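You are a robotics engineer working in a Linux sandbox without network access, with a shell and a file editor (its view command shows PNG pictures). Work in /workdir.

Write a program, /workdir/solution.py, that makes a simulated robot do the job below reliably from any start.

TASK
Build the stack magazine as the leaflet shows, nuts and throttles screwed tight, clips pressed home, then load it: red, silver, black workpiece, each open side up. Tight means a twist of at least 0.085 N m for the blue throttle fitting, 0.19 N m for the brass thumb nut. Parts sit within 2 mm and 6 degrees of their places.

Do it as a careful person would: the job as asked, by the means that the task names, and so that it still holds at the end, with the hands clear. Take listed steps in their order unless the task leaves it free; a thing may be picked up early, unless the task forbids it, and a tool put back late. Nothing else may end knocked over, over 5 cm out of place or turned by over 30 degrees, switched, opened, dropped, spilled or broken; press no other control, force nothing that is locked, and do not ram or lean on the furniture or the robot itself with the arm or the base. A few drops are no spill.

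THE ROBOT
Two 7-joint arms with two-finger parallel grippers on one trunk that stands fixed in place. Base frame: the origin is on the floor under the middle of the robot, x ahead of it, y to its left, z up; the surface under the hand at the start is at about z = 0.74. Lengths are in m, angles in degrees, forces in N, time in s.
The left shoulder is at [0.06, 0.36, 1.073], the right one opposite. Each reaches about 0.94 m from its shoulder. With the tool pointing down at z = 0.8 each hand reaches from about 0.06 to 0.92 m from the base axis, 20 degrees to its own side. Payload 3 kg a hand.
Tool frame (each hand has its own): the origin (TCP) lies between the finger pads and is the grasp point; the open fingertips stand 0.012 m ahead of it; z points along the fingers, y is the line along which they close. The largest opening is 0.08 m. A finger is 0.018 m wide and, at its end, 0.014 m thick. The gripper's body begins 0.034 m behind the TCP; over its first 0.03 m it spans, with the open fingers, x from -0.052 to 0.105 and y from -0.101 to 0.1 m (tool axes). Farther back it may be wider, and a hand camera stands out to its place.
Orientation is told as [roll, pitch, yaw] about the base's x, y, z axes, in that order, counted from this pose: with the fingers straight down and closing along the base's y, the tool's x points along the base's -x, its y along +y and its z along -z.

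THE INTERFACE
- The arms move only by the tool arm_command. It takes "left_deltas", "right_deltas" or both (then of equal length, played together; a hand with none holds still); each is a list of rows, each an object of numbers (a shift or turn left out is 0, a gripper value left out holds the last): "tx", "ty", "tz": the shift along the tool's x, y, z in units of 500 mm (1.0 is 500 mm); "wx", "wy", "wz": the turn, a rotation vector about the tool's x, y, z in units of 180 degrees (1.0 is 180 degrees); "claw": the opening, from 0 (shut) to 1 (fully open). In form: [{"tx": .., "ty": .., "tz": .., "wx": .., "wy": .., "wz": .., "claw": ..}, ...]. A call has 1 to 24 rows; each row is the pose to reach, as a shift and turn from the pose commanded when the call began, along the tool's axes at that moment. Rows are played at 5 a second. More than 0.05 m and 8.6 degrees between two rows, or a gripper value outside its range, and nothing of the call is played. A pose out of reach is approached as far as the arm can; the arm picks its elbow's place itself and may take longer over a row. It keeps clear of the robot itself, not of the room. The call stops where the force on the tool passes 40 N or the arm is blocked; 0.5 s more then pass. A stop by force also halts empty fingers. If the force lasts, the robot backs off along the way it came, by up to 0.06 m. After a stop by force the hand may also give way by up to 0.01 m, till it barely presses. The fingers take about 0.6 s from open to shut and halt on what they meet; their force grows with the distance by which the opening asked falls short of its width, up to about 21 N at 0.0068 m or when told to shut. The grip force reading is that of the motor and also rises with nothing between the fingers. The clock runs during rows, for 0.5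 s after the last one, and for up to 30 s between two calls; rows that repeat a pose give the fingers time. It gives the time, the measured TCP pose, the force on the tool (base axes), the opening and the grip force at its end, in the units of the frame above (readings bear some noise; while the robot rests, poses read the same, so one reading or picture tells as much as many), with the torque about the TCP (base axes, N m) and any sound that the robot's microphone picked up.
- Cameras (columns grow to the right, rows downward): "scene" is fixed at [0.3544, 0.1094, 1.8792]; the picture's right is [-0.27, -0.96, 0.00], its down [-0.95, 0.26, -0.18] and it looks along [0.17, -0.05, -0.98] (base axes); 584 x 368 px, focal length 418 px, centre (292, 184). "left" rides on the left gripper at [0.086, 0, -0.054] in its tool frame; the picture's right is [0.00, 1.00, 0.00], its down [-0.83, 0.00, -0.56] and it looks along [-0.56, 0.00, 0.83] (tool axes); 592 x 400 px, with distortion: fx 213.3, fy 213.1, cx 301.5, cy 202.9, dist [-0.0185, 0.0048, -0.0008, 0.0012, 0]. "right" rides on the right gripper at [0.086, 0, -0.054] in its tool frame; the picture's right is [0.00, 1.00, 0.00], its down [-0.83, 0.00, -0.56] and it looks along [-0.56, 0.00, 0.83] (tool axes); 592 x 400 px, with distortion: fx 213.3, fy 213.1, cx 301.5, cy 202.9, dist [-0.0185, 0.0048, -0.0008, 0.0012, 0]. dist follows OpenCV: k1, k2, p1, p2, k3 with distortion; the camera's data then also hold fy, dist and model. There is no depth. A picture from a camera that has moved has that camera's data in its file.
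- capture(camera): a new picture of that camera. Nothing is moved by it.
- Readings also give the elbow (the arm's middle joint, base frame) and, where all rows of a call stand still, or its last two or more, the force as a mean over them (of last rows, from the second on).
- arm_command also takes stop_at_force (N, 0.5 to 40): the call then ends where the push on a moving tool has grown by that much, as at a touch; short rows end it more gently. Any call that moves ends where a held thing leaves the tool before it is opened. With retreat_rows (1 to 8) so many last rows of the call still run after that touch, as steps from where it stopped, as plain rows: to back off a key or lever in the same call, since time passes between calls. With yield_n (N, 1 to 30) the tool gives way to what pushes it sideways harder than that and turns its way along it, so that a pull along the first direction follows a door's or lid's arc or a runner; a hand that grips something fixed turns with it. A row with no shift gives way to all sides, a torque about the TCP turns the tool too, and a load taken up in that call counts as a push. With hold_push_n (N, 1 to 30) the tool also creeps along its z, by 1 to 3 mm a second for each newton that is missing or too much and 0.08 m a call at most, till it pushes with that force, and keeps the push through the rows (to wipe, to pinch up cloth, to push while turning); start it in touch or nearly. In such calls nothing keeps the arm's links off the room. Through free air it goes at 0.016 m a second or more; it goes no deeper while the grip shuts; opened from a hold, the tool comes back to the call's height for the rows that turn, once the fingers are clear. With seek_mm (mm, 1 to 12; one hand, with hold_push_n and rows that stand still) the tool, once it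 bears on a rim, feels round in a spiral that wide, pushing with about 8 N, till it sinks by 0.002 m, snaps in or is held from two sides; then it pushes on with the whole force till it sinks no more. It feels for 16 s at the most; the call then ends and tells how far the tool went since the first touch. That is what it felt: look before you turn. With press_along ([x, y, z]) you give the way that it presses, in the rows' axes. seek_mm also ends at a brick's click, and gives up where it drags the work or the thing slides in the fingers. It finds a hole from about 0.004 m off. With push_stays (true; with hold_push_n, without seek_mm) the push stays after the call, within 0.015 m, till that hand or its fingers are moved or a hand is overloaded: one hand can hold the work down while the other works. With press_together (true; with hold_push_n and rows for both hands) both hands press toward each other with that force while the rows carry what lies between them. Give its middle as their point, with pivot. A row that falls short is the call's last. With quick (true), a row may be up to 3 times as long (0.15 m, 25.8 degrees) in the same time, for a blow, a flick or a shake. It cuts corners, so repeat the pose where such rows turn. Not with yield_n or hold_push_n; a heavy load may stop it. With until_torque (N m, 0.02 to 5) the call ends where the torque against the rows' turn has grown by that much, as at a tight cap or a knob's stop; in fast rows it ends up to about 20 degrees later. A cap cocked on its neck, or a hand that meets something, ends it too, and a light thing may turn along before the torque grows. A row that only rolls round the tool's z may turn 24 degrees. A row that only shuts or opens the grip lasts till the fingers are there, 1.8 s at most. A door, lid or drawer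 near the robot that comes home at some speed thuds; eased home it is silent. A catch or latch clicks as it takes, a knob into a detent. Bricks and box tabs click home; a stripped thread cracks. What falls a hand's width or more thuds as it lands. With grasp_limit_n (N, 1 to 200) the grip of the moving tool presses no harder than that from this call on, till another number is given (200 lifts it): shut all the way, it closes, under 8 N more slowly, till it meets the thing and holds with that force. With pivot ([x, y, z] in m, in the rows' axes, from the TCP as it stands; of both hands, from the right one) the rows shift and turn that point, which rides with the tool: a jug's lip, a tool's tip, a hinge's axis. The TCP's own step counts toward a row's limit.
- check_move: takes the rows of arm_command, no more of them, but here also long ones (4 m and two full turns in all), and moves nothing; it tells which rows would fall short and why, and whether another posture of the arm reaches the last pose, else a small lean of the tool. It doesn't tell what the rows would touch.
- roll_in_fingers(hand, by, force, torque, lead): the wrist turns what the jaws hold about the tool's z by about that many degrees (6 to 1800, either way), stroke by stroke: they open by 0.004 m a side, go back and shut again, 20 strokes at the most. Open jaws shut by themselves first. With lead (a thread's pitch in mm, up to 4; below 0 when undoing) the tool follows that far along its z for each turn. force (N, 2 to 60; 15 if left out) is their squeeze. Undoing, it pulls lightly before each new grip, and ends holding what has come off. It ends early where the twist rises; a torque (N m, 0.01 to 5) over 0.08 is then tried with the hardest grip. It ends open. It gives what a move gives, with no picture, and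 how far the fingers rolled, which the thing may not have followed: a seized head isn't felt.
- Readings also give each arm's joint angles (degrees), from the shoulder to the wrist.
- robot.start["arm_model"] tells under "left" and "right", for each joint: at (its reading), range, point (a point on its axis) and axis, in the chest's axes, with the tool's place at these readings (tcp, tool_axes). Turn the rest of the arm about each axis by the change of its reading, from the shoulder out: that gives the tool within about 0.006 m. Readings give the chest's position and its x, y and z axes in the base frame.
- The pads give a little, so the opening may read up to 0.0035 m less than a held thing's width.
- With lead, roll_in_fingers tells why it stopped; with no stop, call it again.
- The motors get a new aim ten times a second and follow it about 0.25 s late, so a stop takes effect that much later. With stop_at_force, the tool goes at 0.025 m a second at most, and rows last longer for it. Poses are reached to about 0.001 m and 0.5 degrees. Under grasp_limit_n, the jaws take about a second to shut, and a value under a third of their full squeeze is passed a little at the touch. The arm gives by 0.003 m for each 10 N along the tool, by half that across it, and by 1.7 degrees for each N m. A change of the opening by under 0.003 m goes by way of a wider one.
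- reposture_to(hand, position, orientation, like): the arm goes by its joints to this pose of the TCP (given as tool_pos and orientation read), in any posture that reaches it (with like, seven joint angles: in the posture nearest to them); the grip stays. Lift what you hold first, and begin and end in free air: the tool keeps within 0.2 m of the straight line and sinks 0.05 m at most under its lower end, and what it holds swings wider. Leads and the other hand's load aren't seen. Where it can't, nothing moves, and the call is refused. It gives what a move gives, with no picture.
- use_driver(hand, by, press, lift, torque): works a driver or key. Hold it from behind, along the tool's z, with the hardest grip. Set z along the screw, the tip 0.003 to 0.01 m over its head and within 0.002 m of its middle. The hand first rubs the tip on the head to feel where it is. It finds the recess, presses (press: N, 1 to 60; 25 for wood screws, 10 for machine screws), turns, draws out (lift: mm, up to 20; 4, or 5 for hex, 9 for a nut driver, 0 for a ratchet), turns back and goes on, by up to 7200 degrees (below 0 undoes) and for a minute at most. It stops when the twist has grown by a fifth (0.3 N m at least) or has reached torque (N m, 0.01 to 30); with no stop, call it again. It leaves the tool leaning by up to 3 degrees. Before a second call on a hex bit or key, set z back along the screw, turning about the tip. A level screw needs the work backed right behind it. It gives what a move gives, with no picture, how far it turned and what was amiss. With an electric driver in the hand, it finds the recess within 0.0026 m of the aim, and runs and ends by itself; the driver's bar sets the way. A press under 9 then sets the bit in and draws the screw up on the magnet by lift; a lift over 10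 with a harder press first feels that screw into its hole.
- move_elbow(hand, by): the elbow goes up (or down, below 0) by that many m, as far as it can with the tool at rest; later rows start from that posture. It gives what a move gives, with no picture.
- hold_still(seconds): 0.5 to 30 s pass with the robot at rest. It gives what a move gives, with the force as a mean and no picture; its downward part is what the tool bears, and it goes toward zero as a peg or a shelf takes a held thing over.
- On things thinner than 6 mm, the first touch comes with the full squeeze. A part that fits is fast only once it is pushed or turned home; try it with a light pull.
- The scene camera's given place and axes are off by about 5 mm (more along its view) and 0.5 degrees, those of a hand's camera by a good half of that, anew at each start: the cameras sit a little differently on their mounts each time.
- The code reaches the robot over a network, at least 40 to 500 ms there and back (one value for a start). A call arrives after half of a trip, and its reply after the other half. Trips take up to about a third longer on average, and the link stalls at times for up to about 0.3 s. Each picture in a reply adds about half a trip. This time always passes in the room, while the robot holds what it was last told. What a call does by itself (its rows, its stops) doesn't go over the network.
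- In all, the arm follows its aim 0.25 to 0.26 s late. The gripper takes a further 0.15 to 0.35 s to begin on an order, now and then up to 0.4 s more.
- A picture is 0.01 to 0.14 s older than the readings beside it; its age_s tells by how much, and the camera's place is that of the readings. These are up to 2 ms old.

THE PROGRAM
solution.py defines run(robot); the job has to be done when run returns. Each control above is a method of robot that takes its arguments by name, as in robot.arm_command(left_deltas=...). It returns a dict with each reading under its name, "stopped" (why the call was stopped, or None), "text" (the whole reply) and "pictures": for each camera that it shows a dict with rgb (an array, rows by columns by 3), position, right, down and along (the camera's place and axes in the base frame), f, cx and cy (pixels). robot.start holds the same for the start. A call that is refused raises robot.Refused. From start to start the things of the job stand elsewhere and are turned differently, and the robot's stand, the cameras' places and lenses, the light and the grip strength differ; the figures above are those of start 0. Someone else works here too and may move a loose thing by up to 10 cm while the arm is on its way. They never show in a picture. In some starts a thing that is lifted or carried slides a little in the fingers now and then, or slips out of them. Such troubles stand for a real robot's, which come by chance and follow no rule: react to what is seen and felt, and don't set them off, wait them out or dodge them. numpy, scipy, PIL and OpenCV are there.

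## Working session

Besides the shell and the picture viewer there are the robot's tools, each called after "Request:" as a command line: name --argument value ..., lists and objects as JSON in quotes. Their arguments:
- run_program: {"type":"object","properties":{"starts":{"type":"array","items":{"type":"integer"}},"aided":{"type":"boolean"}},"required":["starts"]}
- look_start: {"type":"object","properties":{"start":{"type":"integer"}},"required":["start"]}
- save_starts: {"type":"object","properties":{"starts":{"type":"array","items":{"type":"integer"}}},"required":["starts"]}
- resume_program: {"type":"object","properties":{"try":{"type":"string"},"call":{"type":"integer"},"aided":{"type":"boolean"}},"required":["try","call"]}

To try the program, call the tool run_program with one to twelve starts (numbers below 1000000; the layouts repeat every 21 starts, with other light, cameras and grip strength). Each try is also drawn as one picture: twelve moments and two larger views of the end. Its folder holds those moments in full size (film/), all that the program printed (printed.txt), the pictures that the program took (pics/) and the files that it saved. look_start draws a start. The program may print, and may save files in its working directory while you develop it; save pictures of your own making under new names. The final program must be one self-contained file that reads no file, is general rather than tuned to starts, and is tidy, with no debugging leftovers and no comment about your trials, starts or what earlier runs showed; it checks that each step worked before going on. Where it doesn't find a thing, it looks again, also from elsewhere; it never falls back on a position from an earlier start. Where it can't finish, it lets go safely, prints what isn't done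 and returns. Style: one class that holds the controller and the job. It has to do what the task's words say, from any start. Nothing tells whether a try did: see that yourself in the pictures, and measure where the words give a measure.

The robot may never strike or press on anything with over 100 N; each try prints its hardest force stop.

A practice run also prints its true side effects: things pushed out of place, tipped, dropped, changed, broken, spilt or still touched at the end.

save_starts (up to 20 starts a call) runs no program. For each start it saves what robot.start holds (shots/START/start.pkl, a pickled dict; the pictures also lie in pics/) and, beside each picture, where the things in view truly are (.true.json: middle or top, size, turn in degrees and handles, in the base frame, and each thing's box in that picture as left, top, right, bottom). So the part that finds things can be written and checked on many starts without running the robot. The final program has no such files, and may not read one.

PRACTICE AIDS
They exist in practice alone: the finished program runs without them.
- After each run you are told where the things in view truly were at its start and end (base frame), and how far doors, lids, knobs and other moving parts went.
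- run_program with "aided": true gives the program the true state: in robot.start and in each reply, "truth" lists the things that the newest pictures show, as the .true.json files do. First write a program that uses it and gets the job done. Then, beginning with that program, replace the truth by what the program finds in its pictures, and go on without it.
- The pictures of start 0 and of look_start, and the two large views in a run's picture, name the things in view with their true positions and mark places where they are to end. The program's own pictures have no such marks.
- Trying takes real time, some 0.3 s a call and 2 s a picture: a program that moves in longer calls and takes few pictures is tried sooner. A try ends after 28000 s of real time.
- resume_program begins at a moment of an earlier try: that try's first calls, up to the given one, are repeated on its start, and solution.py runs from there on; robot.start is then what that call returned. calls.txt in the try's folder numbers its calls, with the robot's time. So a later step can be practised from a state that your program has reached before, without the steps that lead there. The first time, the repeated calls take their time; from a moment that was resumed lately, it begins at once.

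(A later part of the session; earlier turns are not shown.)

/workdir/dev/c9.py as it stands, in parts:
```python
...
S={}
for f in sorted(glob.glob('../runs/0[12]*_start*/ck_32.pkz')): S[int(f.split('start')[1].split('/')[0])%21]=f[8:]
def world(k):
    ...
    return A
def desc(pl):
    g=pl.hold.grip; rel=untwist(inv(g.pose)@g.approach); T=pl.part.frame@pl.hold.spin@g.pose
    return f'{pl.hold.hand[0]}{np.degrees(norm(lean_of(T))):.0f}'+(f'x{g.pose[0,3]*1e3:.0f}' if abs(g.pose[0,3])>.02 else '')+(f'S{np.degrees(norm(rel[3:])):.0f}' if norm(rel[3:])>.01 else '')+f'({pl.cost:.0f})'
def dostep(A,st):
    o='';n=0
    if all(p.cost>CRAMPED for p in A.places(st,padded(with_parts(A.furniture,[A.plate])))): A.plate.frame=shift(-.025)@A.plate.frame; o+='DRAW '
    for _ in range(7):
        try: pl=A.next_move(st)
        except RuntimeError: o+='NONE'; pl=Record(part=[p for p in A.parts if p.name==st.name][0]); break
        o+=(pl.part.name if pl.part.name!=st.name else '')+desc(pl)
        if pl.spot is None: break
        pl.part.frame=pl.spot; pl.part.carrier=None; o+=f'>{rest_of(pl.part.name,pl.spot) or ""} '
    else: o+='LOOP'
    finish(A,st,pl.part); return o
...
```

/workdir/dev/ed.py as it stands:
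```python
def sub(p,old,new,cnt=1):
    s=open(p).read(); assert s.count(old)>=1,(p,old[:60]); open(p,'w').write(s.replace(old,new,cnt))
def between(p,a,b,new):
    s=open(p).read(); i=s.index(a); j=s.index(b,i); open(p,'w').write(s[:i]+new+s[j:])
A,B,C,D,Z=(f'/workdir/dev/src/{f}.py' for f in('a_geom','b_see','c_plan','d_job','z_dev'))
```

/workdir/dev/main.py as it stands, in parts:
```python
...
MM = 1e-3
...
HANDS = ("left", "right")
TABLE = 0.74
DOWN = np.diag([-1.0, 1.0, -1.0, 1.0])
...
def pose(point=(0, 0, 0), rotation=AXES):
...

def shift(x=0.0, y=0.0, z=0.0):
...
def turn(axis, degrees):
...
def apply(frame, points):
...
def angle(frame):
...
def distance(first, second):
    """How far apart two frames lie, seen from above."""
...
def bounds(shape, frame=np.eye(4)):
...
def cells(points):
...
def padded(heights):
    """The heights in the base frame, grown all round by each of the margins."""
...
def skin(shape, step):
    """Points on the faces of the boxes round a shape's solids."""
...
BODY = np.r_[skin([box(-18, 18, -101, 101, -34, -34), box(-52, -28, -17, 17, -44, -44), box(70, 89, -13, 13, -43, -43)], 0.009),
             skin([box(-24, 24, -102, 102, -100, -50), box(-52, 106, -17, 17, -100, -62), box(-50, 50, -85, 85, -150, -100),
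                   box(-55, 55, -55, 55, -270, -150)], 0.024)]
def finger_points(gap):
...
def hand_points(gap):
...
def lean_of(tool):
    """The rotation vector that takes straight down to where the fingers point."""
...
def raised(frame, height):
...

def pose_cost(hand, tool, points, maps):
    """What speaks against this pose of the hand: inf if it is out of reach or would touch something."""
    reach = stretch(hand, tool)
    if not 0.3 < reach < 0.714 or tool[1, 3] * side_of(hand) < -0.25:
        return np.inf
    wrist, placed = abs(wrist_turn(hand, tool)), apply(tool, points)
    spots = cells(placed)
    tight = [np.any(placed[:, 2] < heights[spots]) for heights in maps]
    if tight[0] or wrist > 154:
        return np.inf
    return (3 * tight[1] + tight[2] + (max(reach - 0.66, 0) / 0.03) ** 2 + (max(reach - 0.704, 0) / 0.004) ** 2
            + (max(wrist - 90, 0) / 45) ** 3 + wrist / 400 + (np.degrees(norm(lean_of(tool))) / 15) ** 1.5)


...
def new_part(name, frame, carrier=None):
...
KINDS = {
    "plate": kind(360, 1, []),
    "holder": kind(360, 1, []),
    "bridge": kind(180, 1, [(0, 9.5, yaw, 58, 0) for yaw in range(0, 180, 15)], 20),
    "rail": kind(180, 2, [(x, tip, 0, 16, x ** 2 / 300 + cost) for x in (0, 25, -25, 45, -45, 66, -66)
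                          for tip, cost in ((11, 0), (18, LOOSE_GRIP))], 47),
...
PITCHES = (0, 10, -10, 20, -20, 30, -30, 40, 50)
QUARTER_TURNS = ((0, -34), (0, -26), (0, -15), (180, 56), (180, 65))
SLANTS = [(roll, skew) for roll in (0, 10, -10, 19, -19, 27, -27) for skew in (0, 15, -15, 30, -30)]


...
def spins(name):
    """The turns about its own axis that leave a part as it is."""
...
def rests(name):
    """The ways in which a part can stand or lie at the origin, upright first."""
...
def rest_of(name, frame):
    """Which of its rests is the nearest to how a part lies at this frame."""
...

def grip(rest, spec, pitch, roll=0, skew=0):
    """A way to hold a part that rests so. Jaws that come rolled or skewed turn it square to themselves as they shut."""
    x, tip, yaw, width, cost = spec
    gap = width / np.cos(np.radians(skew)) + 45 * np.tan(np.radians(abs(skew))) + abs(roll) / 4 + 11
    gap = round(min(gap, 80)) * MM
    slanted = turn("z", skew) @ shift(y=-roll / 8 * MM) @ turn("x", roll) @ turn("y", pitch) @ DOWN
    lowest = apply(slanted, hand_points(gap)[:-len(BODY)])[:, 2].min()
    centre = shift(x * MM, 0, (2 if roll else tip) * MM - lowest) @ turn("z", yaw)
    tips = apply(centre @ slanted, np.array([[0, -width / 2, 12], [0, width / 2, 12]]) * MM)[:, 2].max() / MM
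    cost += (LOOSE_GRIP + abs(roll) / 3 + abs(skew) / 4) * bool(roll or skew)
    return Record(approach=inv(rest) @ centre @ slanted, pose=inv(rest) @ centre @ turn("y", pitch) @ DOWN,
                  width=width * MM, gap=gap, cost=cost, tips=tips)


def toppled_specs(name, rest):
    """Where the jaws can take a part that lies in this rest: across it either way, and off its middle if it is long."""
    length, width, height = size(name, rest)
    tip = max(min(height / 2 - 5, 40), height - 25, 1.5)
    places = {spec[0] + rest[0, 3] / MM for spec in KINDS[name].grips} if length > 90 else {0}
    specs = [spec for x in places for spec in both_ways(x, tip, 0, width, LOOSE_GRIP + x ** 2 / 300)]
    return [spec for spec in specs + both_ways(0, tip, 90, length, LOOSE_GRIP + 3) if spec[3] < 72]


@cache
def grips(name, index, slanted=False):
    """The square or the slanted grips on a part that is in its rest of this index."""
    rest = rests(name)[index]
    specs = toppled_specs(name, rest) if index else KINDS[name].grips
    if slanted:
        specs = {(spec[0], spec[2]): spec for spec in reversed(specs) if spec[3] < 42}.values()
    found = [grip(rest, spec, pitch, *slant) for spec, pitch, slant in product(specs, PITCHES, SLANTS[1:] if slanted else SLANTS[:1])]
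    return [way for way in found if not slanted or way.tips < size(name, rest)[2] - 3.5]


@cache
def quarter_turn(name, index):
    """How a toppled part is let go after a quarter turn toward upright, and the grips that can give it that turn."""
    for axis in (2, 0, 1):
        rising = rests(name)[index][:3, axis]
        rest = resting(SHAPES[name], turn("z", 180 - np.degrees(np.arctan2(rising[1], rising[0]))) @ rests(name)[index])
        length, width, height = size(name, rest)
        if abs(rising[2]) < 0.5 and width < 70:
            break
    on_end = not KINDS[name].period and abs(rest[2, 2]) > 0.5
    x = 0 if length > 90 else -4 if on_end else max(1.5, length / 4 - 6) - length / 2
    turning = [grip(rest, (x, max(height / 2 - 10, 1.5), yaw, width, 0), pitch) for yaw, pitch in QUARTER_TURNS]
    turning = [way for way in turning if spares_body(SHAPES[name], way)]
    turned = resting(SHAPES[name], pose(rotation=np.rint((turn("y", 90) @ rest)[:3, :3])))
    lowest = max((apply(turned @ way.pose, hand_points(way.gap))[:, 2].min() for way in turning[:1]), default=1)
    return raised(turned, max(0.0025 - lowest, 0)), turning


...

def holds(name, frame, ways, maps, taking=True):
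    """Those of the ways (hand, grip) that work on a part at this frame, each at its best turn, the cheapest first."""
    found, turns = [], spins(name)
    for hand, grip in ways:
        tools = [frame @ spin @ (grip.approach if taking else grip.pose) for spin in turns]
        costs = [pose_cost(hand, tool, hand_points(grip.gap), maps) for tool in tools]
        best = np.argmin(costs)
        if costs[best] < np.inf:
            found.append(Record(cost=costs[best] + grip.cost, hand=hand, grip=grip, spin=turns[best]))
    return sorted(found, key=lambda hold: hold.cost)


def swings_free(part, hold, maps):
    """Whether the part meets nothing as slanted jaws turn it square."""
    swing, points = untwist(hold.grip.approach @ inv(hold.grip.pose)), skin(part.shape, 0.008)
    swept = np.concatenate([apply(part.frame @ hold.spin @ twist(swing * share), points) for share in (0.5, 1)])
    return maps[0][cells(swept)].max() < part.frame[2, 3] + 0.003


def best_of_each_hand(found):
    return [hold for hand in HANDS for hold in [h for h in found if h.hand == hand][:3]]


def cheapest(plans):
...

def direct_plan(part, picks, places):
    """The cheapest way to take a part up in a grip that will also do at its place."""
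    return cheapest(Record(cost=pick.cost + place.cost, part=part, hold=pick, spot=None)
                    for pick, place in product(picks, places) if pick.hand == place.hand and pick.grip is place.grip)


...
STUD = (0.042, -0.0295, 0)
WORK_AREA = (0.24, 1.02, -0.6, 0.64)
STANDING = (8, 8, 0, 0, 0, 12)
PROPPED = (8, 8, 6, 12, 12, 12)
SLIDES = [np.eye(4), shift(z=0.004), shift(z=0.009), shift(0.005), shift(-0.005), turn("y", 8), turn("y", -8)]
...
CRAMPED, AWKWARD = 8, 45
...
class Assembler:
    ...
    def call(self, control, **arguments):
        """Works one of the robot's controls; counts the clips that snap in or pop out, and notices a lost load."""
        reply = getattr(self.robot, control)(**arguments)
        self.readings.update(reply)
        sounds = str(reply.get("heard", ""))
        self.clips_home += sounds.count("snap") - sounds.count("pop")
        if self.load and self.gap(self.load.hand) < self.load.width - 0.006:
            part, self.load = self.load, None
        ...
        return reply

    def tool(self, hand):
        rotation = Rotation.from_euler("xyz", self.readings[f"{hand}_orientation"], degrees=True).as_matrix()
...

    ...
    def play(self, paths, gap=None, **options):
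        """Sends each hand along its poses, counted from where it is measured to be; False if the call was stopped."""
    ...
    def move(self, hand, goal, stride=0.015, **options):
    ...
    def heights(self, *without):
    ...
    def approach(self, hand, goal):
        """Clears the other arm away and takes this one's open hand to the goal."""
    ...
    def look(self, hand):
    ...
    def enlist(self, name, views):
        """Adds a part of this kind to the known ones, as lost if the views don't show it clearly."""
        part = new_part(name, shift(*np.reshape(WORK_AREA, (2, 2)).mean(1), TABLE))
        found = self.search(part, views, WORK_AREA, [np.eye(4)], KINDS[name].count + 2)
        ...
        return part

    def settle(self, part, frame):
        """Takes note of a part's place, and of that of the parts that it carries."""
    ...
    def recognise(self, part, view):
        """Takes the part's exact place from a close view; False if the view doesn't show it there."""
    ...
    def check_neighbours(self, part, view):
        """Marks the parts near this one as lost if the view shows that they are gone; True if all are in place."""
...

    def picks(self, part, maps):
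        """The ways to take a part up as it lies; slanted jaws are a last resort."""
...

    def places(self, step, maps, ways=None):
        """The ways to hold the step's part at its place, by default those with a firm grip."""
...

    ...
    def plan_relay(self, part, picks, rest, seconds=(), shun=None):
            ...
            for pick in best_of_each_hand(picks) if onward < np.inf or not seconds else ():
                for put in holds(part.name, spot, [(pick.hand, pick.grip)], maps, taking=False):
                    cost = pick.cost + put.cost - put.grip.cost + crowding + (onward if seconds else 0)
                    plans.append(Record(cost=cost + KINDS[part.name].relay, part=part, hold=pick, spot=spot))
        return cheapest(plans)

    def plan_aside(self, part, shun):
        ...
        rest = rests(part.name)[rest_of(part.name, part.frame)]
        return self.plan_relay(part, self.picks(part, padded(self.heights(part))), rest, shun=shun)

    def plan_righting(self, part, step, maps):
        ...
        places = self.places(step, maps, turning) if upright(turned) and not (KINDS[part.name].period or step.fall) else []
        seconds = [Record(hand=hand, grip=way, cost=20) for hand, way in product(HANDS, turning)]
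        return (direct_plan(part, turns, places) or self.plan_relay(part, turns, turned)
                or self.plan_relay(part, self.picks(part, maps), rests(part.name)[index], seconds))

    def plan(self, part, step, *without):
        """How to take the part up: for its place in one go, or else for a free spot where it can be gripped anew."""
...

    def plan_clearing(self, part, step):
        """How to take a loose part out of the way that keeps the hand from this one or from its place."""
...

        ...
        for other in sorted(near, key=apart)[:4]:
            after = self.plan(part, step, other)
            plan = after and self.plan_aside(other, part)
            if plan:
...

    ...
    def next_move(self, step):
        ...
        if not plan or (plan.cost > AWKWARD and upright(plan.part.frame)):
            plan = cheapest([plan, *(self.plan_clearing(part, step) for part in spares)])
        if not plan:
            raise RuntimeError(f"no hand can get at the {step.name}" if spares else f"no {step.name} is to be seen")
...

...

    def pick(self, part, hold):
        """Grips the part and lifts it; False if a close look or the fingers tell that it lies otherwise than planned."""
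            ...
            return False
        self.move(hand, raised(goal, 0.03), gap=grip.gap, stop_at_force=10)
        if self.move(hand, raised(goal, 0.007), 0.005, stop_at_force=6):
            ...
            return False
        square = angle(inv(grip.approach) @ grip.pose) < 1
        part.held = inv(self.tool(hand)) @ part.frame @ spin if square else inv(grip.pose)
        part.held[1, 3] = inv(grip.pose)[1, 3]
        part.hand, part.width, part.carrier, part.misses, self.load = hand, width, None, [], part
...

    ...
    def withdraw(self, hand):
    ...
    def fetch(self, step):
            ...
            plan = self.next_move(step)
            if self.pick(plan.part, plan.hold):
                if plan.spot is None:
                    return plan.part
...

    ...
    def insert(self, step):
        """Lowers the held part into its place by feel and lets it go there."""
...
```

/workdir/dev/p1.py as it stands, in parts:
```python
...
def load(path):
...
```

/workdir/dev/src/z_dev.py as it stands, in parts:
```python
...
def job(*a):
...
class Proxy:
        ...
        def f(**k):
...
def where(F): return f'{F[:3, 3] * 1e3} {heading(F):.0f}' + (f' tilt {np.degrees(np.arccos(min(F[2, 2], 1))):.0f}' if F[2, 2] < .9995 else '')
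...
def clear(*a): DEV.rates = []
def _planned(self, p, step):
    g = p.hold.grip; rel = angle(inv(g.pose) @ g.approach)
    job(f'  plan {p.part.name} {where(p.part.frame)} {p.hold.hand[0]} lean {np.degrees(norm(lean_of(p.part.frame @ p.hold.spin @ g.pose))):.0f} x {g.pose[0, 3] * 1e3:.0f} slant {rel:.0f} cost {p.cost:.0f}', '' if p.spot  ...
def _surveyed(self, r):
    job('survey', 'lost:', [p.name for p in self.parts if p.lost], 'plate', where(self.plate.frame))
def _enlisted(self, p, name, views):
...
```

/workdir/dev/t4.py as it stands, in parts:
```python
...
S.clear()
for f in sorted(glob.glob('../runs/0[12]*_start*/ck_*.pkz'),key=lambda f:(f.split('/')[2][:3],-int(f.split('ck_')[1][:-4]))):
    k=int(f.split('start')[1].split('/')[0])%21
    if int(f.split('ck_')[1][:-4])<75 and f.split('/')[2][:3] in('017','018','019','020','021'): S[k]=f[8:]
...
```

View /workdir/v/m.png

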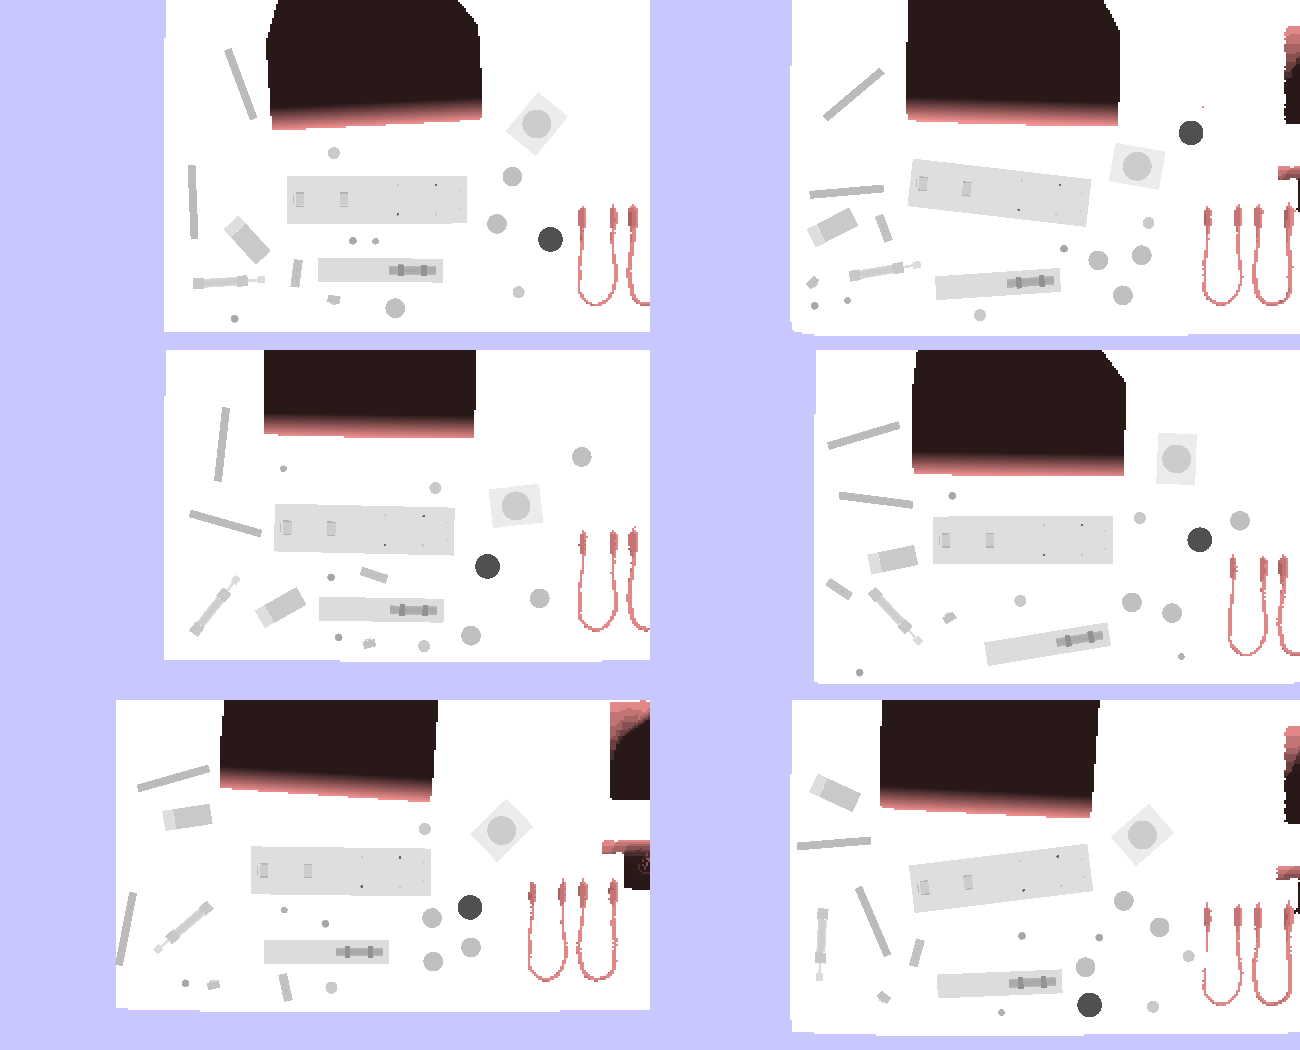

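```bash
cd /workdir/dev
cat > /tmp/e.py <<'E'
import sys; sys.path.insert(0,'/workdir/dev')
from ed import *
# ---- no slanted grips
sub(C,'''SLANTS = [(roll, skew) for roll in (0, 10, -10, 19, -19, 27, -27) for skew in (0, 15, -15, 30, -30)]
''','')
between(C,'def grip(rest, spec, pitch','def toppled_specs','''def grip(rest, spec, pitch):
    """A way to hold a part that rests so, with the fingers leaning by this pitch."""
    x, tip, yaw, width, cost = spec
    gap, leaning = round(min(width + 11, 80)) * MM, turn("y", pitch) @ DOWN
    lowest = apply(leaning, hand_points(gap)[:-len(BODY)])[:, 2].min()
    tool = shift(x * MM, 0, tip * MM - lowest) @ turn("z", yaw) @ leaning
    return Record(pose=inv(rest) @ tool, width=width * MM, gap=gap, cost=cost)


''')
between(C,'@cache\ndef grips(name','@cache\ndef quarter_turn','''@cache
def grips(name, index):
    """The grips on a part that is in its rest of this index."""
    rest = rests(name)[index]
    return [grip(rest, spec, pitch) for spec, pitch in product(toppled_specs(name, rest) if index else KINDS[name].grips, PITCHES)]


''')
sub(C,'def holds(name, frame, ways, maps, taking=True):','def holds(name, frame, ways, maps):')
sub(C,'frame @ spin @ (grip.approach if taking else grip.pose) for','frame @ spin @ grip.pose for')
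between(C,'def swings_free','def best_of_each_hand','''def picks_at(name, frame, maps):
    """The ways to take up a part that lies at this frame."""
    return holds(name, frame, product(HANDS, grips(name, rest_of(name, frame))), maps)


def strokes(part):
    """Ways for shut fingertips to draw a part over the table: hooked behind a side, or lengthwise, pushing on its top.

    Each tells the fingertips' trail, the push (N) that they keep up on it, and the frames that the part passes.
    """
    flat = shift(*part.frame[:2, 3], TABLE) @ turn("z", np.degrees(np.arctan2(part.frame[1, 0], part.frame[0, 0])))
    low, high = bounds(part.shape, inv(flat) @ part.frame)
    half, middle = min(-low[0], high[0]), (low[1] + high[1]) / 2

    def stroke(point, motions, push):
        return Record(trail=np.array([apply(flat @ motion, np.array(point)) for motion in motions]), push=push,
                      frames=[flat @ motion @ inv(flat) @ part.frame for motion in motions[7::4]])

    for x, sign in product((-0.75 * half, 0, 0.75 * half), (-1, 1)):
        lever = np.copysign(np.hypot(x, half), x) if x else 10.0
        swings = np.degrees(-sign * np.linspace(-0.009, min(0.05, 0.6 * abs(lever)), 16) / lever)
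        yield stroke((x, middle + sign * (high[1] - middle + 0.006), high[2] - 0.008),
                     [shift(x - lever) @ turn("z", swing) @ shift(lever - x) for swing in swings], 0)
        if x * sign >= 0:
            yield stroke((x, middle, high[2] + 0.003), [shift(sign * way) for way in np.linspace(0, 0.06, 16)], 3.5)


@cache
def fingertip_poses():
    """Poses of the hand with shut fingers whose lowest edge is at the origin."""
    tools = [turn("z", yaw) @ turn("y", pitch) @ DOWN for yaw, pitch in product(range(0, 360, 15), PITCHES)]
    fingers = [apply(tool, finger_points(0)) for tool in tools]
    return [shift(*-tips[tips[:, 2] < tips[:, 2].min() + 1e-4].mean(0)) @ tool for tool, tips in zip(tools, fingers)]


def fingertip_way(*stations):
    """The hand and the one of those poses that suit all stations best; a station is a point and the maps that hold there."""
    ways = []
    for hand, tips in product(HANDS, fingertip_poses()):
        cost = 0
        for point, maps in stations:
            cost += cost < np.inf and pose_cost(hand, shift(*point) @ tips, hand_points(0), maps) / len(stations)
        ways.append(Record(hand=hand, pose=tips, cost=cost))
    return cheapest(way for way in ways if way.cost < np.inf)


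''')
sub(C,'''Record(cost=pick.cost + place.cost, part=part, hold=pick, spot=None)
''','''new_plan(pick.cost + place.cost, part, pick)
''')
sub(C,'''def direct_plan(''','''def new_plan(cost, part, hold, spot=None, stroke=None):
    """What to do with a part next: hold it for its place, set it down at a spot, or draw it by a stroke."""
    return Record(cost=cost, part=part, hold=hold, spot=spot, stroke=stroke)


def direct_plan(''')
between(D,'    def picks(self, part, maps):','    def places(self','')
sub(D,'self.picks(part, padded(self.heights(part)))','picks_at(part.name, part.frame, padded(self.heights(part)))')
sub(D,'self.picks(part, maps)','picks_at(part.name, part.frame, maps)',5)
sub(D,', maps, taking=False):',', maps):')
sub(D,'plans.append(Record(cost=cost + KINDS[part.name].relay, part=part, hold=pick, spot=spot))','plans.append(new_plan(cost + KINDS[part.name].relay, part, pick, spot))')
sub(D,'''        seconds = [Record(hand=hand, grip=way, cost=20) for hand, way in product(HANDS, turning)]
''','''        seconds = [Record(hand=hand, grip=way, cost=20) for hand, way in product(HANDS, turning)
                   if apply(turned @ way.pose, hand_points(way.gap))[:, 2].min() > 0.0015]
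''')
sub(D,'''    def plan_clearing(self, part, step):''','''    def plan_drawing(self, part, *without):
        """How to draw a part that no grip suits to where one does, or at least toward the middle of the table."""
        before, after, plans = padded(self.heights(*without)), padded(self.heights(part, *without)), []
        for stroke in strokes(part) if abs(part.frame[2, 0]) < 0.1 else ():
            swept = cells(np.concatenate([apply(frame, skin(part.shape, 0.008)) for frame in stroke.frames]))
            if after[0][swept].max() > TABLE + 0.002 or not self.free[swept].all():
                continue
            way = fingertip_way((stroke.trail[0], before), (stroke.trail[-1], after))
            picks = picks_at(part.name, stroke.frames[-1], after) if way else []
            gain = distance(part.frame, TABLE_MIDDLE) - distance(stroke.frames[-1], TABLE_MIDDLE)
            if picks or (way and gain > 0.01):
                cost = AWKWARD / 2 + way.cost + (picks[0].cost if picks else 2 * AWKWARD) - 100 * gain
                plans.append(new_plan(cost, part, way, stroke=stroke))
        return cheapest(plans)

    def plan_clearing(self, part, step):''')
sub(D,'after = self.plan(part, step, other)\n','after = self.plan(part, step, other) or self.plan_drawing(part, other)\n')
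sub(D,'''            plan = cheapest([plan, *(self.plan_clearing(part, step) for part in spares)])
''','''            plan = cheapest([plan, *map(self.plan_drawing, spares), *(self.plan_clearing(part, step) for part in spares)])
''')
sub(C,'''WORK_AREA = (0.24, 1.02, -0.6, 0.64)
''','''WORK_AREA = (0.24, 1.02, -0.6, 0.64)
TABLE_MIDDLE = shift(0.63, 0.02, TABLE)
''')
sub(D,'new_part(name, shift(*np.reshape(WORK_AREA, (2, 2)).mean(1), TABLE))','new_part(name, TABLE_MIDDLE)')
between(D,'    def pick(self, part, hold):','        self.move(hand, raised(goal, 0.03), gap=grip.gap','''    def aim(self, part, hand, planned):
        """Looks at the part from over a pose planned for it; returns that pose as the look corrects it, None if it is far out."""
        relative = inv(part.frame) @ planned
        self.approach(hand, raised(planned, 0.06))
        view = self.look(hand)
        if not self.recognise(part, view) or not self.check_neighbours(part, view):
            return None
        goal = min((part.frame @ spin @ relative for spin in spins(part.name)), key=lambda goal: angle(inv(planned) @ goal))
        return goal if angle(inv(planned) @ goal) < 12 and distance(planned, goal) < 0.012 else None

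    def rub(self, hand, start, trail, push):
        """Takes shut fingertips down to a pose and along a trail from there, pushing down on what they meet if asked."""
        self.move(hand, raised(start, 0.015), gap=0, stop_at_force=6)
        self.move(hand, raised(start, -0.01 if push else 0), 0.002, stop_at_force=2)
        tool = self.tool(hand)
        options = dict(hold_push_n=push, press_along=(-tool[2, :3]).tolist()) if push else dict(stop_at_force=8)
        self.play({hand: [shift(*point - trail[0]) @ tool for point in trail[1:]]}, **options)

    def draw(self, part, way, stroke):
        """Draws a part over the table with the fingertips and looks where it has got to."""
        start = self.aim(part, way.hand, shift(*stroke.trail[0]) @ way.pose)
        if start is not None:
            self.rub(way.hand, start, stroke.trail, stroke.push)
            self.settle(part, stroke.frames[-1])
            self.withdraw(way.hand)
            self.recognise(part, self.look(way.hand))

    def pick(self, part, hold):
        """Grips the part and lifts it; False if a close look or the fingers tell that it lies otherwise than planned."""
        hand, grip = hold.hand, hold.grip
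        goal = self.aim(part, hand, part.frame @ hold.spin @ grip.pose)
        if goal is None:
            return False
''')
sub(D,'''        square = angle(inv(grip.approach) @ grip.pose) < 1
        part.held = inv(self.tool(hand)) @ part.frame @ spin if square else inv(grip.pose)
''','''        part.held = inv(self.tool(hand)) @ goal @ inv(grip.pose)
''')
sub(D,'''            if self.pick(plan.part, plan.hold):
''','''            if plan.stroke:
                self.draw(plan.part, plan.hold, plan.stroke)
            elif self.pick(plan.part, plan.hold):
''')
# ---- hanging part
between(D,'        if self.load and self.gap(self.load.hand) <','    def tool(self','''        if self.load and self.gap(self.load.hand) < max(self.load.width - 0.006, 0.001):
            self.note_slip()
        return reply

    def note_slip(self):
        """The fingers have closed further: the held part hangs by a thin piece at its top, or it has fallen."""
        part, tool = self.load, self.tool(self.load.hand)
        part.frame = tool @ part.held
        if self.gap(part.hand) > 0.0015:
            part.frame = raised(part.frame, tool[2, 3] - 0.008 - bounds(part.shape, part.frame)[1][2])
            part.held, part.width = inv(tool) @ part.frame, self.gap(part.hand) + 0.001
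        else:
            part.lost, self.load = True, None
        raise RuntimeError(f"the {part.name} slipped in the fingers")

''')
between(Z,'def _planned','def _surveyed','''def _planned(self, p, step):
    if p.stroke: return job(f'  !plan draw {p.part.name} {where(p.part.frame)} {p.hold.hand[0]} lean {np.degrees(norm(lean_of(p.hold.pose))):.0f} push {p.stroke.push} cost {p.cost:.0f} -> {where(p.stroke.frames[-1])}')
    g = p.hold.grip
    job(f'  plan {p.part.name} {where(p.part.frame)} {p.hold.hand[0]} lean {np.degrees(norm(lean_of(p.part.frame @ p.hold.spin @ g.pose))):.0f} x {g.pose[0, 3] * 1e3:.0f} cost {p.cost:.0f}', '' if p.spot is None else '-> ' + where(p.spot))
''')
between('/workdir/dev/c9.py','def desc','def dostep','''def desc(pl):
    if pl.stroke: return f'STROKE{pl.hold.hand[0]}{np.degrees(norm(lean_of(pl.hold.pose))):.0f}p{pl.stroke.push}({pl.cost:.0f})'
    g=pl.hold.grip; T=pl.part.frame@pl.hold.spin@g.pose
    return f'{pl.hold.hand[0]}{np.degrees(norm(lean_of(T))):.0f}'+(f'x{g.pose[0,3]*1e3:.0f}' if abs(g.pose[0,3])>.02 else '')+f'({pl.cost:.0f})'
''')
sub('/workdir/dev/c9.py','''        if pl.spot is None: break''','''        if pl.stroke: pl.part.frame=pl.stroke.frames[-1]; o+='> '; continue
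        if pl.spot is None: break''')
sub('/workdir/dev/c9.py','''for f in sorted(glob.glob('../runs/0[12]*_start*/ck_32.pkz')): S[int(f.split('start')[1].split('/')[0])%21]=f[8:]''','''for f in sorted(glob.glob('../runs/0[12]*_start*/ck_*.pkz'),key=lambda f:(f.split('/')[2][:3],-int(f.split('ck_')[1][:-4]))):
    if int(f.split('ck_')[1][:-4])<75 and f.split('/')[2][:3] in('017','018','019','020','021'): S[int(f.split('start')[1].split('/')[0])%21]=f[8:]''')
E
python /tmp/e.py && python mk.py && export OMP_NUM_THREADS=1 OPENBLAS_NUM_THREADS=1 && (python c9.py plain 2 14 16 6 8 > o1 2>&1 & python c9.py plain 18 19 5 3 > o2 2>&1; wait; cat o1 o2)
```

```text
2 19 rail:STROKEl20p3.5(38)> l10x-66(32)> r0(2)
14 7 sens:l0(15)> r10(4)
16 6 rail:l20x-25(22)> r0(2) stop:l0(17)> r0(5)
6 8 push:l30(35)> r0(9)
8 13 rail:l0(16)> r0(4) stop:l0(17)> r0(6) sens:l0(15)> r10(4) brid:tuber10(52)> r50(40)> l10(5)
18 12 rail:STROKEl40p0(35)> l30x-25(23)> r0(2) stop:l0(17)> r0(5)
19 18 rail:pusherl10(62)> STROKEl50p0(41)> l30x-25(29)> r0(5) cyli:l0(13)> l0(2) sens:l0(15)> r10(4)
5 9 push:l0(20)> l0(8) sens:l10(27)> r10(5)
3 8 rail:l20(24)> r0(7) push:l0(23)> r10(12) sens:l0(14)> r10(4)
```

```bash
cd /workdir/dev; cat k1.py; cat t3.py; for r in ../runs/02[01]_*; do awk -v r=$(basename $r) '/==/{name=$4} /seek|heard|release off/{ if($0 ~ /seek/){s=1} ; if (s) {print r, name, $0}; if($0 ~ /release off/) s=0 }' $r/job.txt; done | sed 's/_start/ /' | cut -c1-150 | head -120
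```

```text
"""show the calls around each seek"""
import sys,re,glob
for r in sorted(glob.glob(f'../runs/{sys.argv[1]}_start*')):
    L=open(r+'/log.txt').read().split('\n'); name=''
    calls=[]
    for l in L:
        m=re.search(r'## == \d+ (\w+)',l)
        if m: name=m[1]
        if '##' in l or ' at [' not in l: continue
        z=[float(x) for x in re.search(r' at \[([^\]]*)\]',l)[1].split()]
        F=re.search(r' F (\[[^\]]*\])',l)[1]
        st=re.search(r'stopped in row (\d+)',l)
        calls.append((z,F,st[1] if st else '-',l))
        if 'seek_mm' in l and name in sys.argv[2:] and 'seek_mm' not in calls[-2][3]:
            a,b,c=calls[-3:]; w=re.search(r'went[^\[]*(\[[^\]]*\])',l)
            print(r[-7:],name,l.split()[0],'rows',b[3].split()[4],'stop',b[2],'d1',[round(q-p,1) for p,q in zip(a[0],b[0])],b[1],'d2',[round(q-p,1) for p,q in zip(b[0],c[0])],w and w[1].replace('0.00','.00'),'pop'*('pop' in l))
from off import *
import re
ims=[]
for s in (45,47,50,54,58):
    run=f'021_start{s}'; J=open(f'../runs/{run}/job.txt').read()
    for n,name in re.findall(r'\[(\d+)\]\s+inspect (\w+ workpiece)',J):
        D,V=loadrun(run,only=[int(n)]); v=V[0]
        plate=[F for nm,F in v.parts if nm=='plate'][0]; st=[q for q in LEAFLET if q.name==name][0]
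        out=[]
        for rise in np.arange(-.004,.03,.004):
            f=raised(plate@st.seat,rise); t=rate(new_part(name,f),f,[v],(1.5,1.5,1,4,4,0),[])
            out.append(f'{(t.frame-plate@st.seat)[2,3]*1e3:.0f}:{t.support:.2f}/{t.colour:.1f}')
        print(s,name[:3],' '.join(out))
        p=project(v,apply(inv(camera(v)),(plate@st.seat)[:3,3]+[0,0,.05])).astype(int); x0,y0=np.clip(p-65,0,[460,270])
        if s in (45,47): ims.append(draw(v,[],3,(x0,y0,x0+130,y0+130)))
mont('m',ims,3)
020 24 rail [112]   seek [[-0.0016, -0.0009, -0.0001]] it sank and bears again, or is held from two sides; the comm 
020 24 rail [112]   release off [-1.7 -0.8  0.3]
020 24 pusher [163]   seek [[-0.0022, -0.0008, -0.027]] it sank and bears again, or is held from two sides; the comm 
020 24 pusher [167]   release off [1.  0.2 0.5]
020 24 cylinder [186]   seek [[-0.0001, -0.0002, -0.0038]] it sank and bears again, or is held from two sides; the comm snap
020 24 cylinder [186]   release off [-0.4 -0.6 -0. ]
020 24 throttle [231]   seek [[0.0008, -0.0002, -0.0018]] it sank and bears again, or is held from two sides; the comm pop
020 24 throttle [231]   release off [ 1.1 -0.6  2.9]
020 24 pin [276]   seek [[-0.0025, -0.0003, -0.0005]] it sank and bears again, or is held from two sides; the comm 
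020 24 pin [276]   release off [-2.8 -0.7  1.1]
020 24 nut [376]   seek [[-0.0002, -0.0001, -0.0001]] it sank and bears again, or is held from two sides; the comm 
020 24 nut [376]   release off [-0.3  0.   5.8]
020 26 rail [47]   seek [[0.0, 0.001, -0.0193]] it sank and bears again, or is held from two sides; the comm 
020 26 rail [48]   seek [[0.0011, 0.0004, -0.0001]] it sank and bears again, or is held from two sides; the comm 
020 26 rail [48]   release off [ 1.1  0.4 27.5]
020 27 rail [57]   seek [[-0.0026, 0.0014, 0.0]] it sank and bears again, or is held from two sides; the comm 
020 27 rail [57]   release off [-2.6  0.9 -0.1]
020 27 rail [92]   seek [[-0.0047, -0.0021, -0.0004]]  
020 27 rail [92]   release off [-4.3 -1.6 -0.1]
020 29 rail [46]   seek [[-0.0057, 0.0017, -0.0003]] it sank and bears again, or is held from two sides; the comm 
020 29 rail [46]   release off [-5.1  1.3 -0.5]
020 29 rail [111]   seek [[-0.003, -0.003, -0.0008]]  
020 29 rail [111]   release off [-2.8 -2.7 -0.2]
020 29 stop [149]   seek [[0.0028, 0.0003, -0.0048]]  
020 29 stop [149]   release off [ 1.  -0.5 -1.8]
020 29 pusher [167]   seek [[0.0009, 0.0036, -0.0001]]  
020 29 pusher [171]   release off [ 0.6 -0.5  0.6]
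020 29 cylinder [188]   seek [[-0.0003, 0.0005, -0.0008]] it sank and bears again, or is held from two sides; the comm snap
020 29 cylinder [188]   release off [0.  0.3 1.3]
020 29 throttle [492]   seek [[0.0015, -0.0007, 0.0005]] it sank and bears again, or is held from two sides; the comm pop
020 29 throttle [492]   release off [ 1.7 -0.7  3.4]
020 33 rail [55]   seek [[-0.0012, 0.0008, -0.0183]] it sank and bears again, or is held from two sides; the comm 
020 33 rail [56]   seek [[0.0009, 0.0006, -0.0018]]  
020 33 rail [56]   release off [ 0.7  1.2 27.2]
020 36 rail [91]   seek [[-0.0012, -0.0013, -0.0001]] it sank and bears again, or is held from two sides; the comm 
020 36 rail [91]   release off [-1.4 -0.8 -0. ]
020 36 stop [125]   seek [[-0.0027, 0.0008, -0.0002]]  
020 36 stop [125]   release off [-2.   0.9 -0.6]
020 36 pin [277]   seek [[-0.0005, -0.0005, -0.0053]] it sank and bears again, or is held from two sides; the comm 
020 36 pin [278]   seek [[-0.0007, 0.001, -0.0085]] it sank and bears again, or is held from two sides; the comm 
020 36 pin [278]   release off [-0.4 -1.   0.9]
020 36 sensor [311]   seek [[-0.0003, 0.0016, -0.0009]] it sank and bears again, or is held from two sides; the comm snap
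020 36 sensor [311]   release off [ 0.4  1.6 -0.7]
020 36 bridge [364]   seek [[-0.0015, 0.0028, -0.0201]] it sank and bears again, or is held from two sides; the comm 
020 36 bridge [364]   release off [-1.4  1.6 -0.7]
020 36 nut [381]   seek [[-0.0017, 0.0002, -0.0048]] it sank and bears again, or is held from two sides; the comm 
020 36 nut [381]   release off [-1.7  1.3  4.7]
020 36 tube [450]   seek [[-0.0011, -0.0001, -0.0005]]  
020 36 tube [450]   release off [-1.7  0.1 -1. ]
020 37 rail [46]   seek [[-0.0002, 0.0011, -0.0134]] it sank and bears again, or is held from two sides; the comm 
020 37 rail [47]   seek [[-0.0014, -0.0002, 0.0005]] it sank and bears again, or is held from two sides; the comm 
020 37 rail [47]   release off [-1.   0.7 28. ]
020 37 rail [243]   seek [[-0.0016, 0.0018, -0.017]] it sank and bears again, or is held from two sides; the comm 
020 37 rail [244]   seek [[-0.0013, -0.0002, -0.0002]]  
020 37 rail [244]   release off [-1.3  2.5 28.5]
020 39 rail [46]   seek [[0.0001, 0.0013, -0.0219]] it sank and bears again, or is held from two sides; the comm 
020 39 rail [47]   seek [[0.0004, 0.0002, -0.0021]] it sank and bears again, or is held from two sides; the comm 
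020 39 rail [47]   release off [ 0.6  1.8 18.7]
020 39 rail [156]   seek [[-0.0012, -0.0016, -0.0007]] it sank and bears again, or is held from two sides; the comm 
020 39 rail [156]   release off [-1.2 -1.3 -0.6]
020 40 rail [47]   seek [[0.0001, -0.0031, -0.0473]] it sank and bears again, or is held from two sides; the comm 
020 40 rail [47]   release off [ 0.7 -3.  -0.8]
020 40 rail [82]   seek [[0.0007, 0.0007, 0.0]] it sank and bears again, or is held from two sides; the comm 
020 40 rail [82]   release off [ 0.8  0.6 -0. ]
020 40 stop [99]   seek [[-0.0021, -0.0014, 0.0]]  
020 40 stop [99]   release off [-0.5 -1.4 -1.5]
020 40 pusher [117]   seek [[0.0016, -0.0006, -0.0271]] it sank and bears again, or is held from two sides; the comm 
020 40 pusher [121]   release off [ 0.3 -0.4 -0.5]
020 40 cylinder [139]   seek [[-0.001, -0.0011, -0.0038]] it sank and bears again, or is held from two sides; the comm snap
020 40 cylinder [139]   release off [-0.3 -0.9  0.4]
020 40 pin [242]   seek [[-0.0011, 0.0004, -0.0076]] it sank and bears again, or is held from two sides; the comm 
020 40 pin [242]   release off [-0.4 -0.3  0.5]
020 40 tube [412]   seek [[-0.0004, -0.0002, -0.0106]] it sank and bears again, or is held from two sides; the comm 
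020 40 tube [412]   release off [ 0.1 -0.6 -0.3]
021 44 rail [47]   seek [[-0.0014, 0.0001, -0.0001]] it sank and bears again, or is held from two sides; the comm 
021 44 rail [47]   release off [-2.1  0.   0.3]
021 45 rail [60]   seek [[0.0002, -0.0002, 0.0]] it sank and bears again, or is held from two sides; the comm 
021 45 rail [60]   release off [ 0.6 -0.5  0.4]
021 45 stop [110]   seek [[-0.001, -0.0001, -0.0024]]  
021 45 stop [110]   release off [-1.8 -0.8 -0.3]
021 45 cylinder [166]   seek [[0.0002, -0.0007, -0.0037]] it sank and bears again, or is held from two sides; the comm snap
021 45 cylinder [166]   release off [ 0.1 -0.6 -0.1]
021 45 throttle [183]   seek [[-0.0024, 0.0002, 0.0004]] it sank and bears again, or is held from two sides; the comm pop
021 45 throttle [183]   release off [-2.1 -0.3  2.9]
021 45 pin [247]   seek [[-0.0026, 0.0007, -0.0003]] it sank and bears again, or is held from two sides; the comm 
021 45 pin [247]   release off [-1.6  0.2  1. ]
021 45 nut [378]   seek [[-0.0001, 0.0, -0.0002]] it sank and bears again, or is held from two sides; the comm 
021 45 nut [378]   release off [-0.8  0.4  6.2]
021 47 pusher [113]   seek [[-0.001, 0.0008, -0.0005]]  
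021 47 pusher [117]   release off [ 1.  -0.3  0. ]
021 47 cylinder [134]   seek [[0.0, -0.0001, -0.0034]] it sank and bears again, or is held from two sides; the comm snap
021 47 cylinder [134]   release off [ 0.  -0.1 -0.2]
021 47 throttle [151]   seek [[0.0002, 0.0009, -0.0024]] it sank and bears again, or is held from two sides; the comm pop
021 47 throttle [151]   release off [1.  0.7 2.3]
021 47 pin [211]   seek [[-0.0014, 0.0009, 0.0]] it sank and bears again, or is held from two sides; the comm 
021 47 pin [211]   release off [-1.   0.5  1.1]
021 47 nut [361]   seek [[-0.0003, -0.0007, -0.0048]] it sank and bears again, or is held from two sides; the comm 
021 47 nut [361]   release off [ 0.4 -0.1  5.7]
021 47 tube [394]   seek [[-0.0012, -0.0004, -0.0112]] it sank and bears again, or is held from two sides; the comm 
021 47 tube [394]   release off [0.4 0.  0.1]
021 50 rail [46]   seek [[0.0007, -0.0003, -0.0006]] it sank and bears again, or is held from two sides; the comm 
021 50 rail [46]   release off [ 0.3 -0.8 -0.4]
021 50 rail [79]   seek [[-0.0008, -0.0005, 0.0003]] it sank and bears again, or is held from two sides; the comm 
021 50 rail [79]   release off [-0.7 -1.   0. ]
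021 50 stop [129]   seek [[-0.0002, -0.0033, -0.0135]] it sank and bears again, or is held from two sides; the comm 
021 50 stop [130]   seek [[-0.003, 0.0023, -0.0105]] it sank and bears again, or is held from two sides; the comm 
021 50 stop [130]   release off [ 1.2 -0.4 -0.6]
021 50 pusher [161]   seek [[0.0023, 0.0011, -0.0271]] it sank and bears again, or is held from two sides; the comm 
021 50 pusher [165]   release off [0.2 0.3 1. ]
021 50 cylinder [182]   seek [[0.0, -0.0004, -0.0042]] it sank and bears again, or is held from two sides; the comm snap
021 50 cylinder [182]   release off [-0.1 -0.4 -0.1]
021 50 pin [393]   seek [[-0.0008, 0.0007, -0.0148]] it sank and bears again, or is held from two sides; the comm 
021 50 pin [393]   release off [-0.2  0.   1.3]
021 54 rail [47]   seek [[-0.0004, 0.0, -0.0001]] it sank and bears again, or is held from two sides; the comm 
021 54 rail [47]   release off [ 0.4 -0.7  0.6]
021 54 rail [78]   seek [[-0.0013, 0.0002, 0.0]] it sank and bears again, or is held from two sides; the comm 
021 54 rail [78]   release off [-1.2  0.3  0.5]
021 54 nut [305]   seek [[-0.0007, -0.0001, -0.0047]] it sank and bears again, or is held from two sides; the comm 
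021 54 nut [305]   release off [-0.2  0.2  6.1]
021 54 nut [339]   seek [[-0.0003, -0.0012, -0.0046]] it sank and bears again, or is held from two sides; the comm 
```

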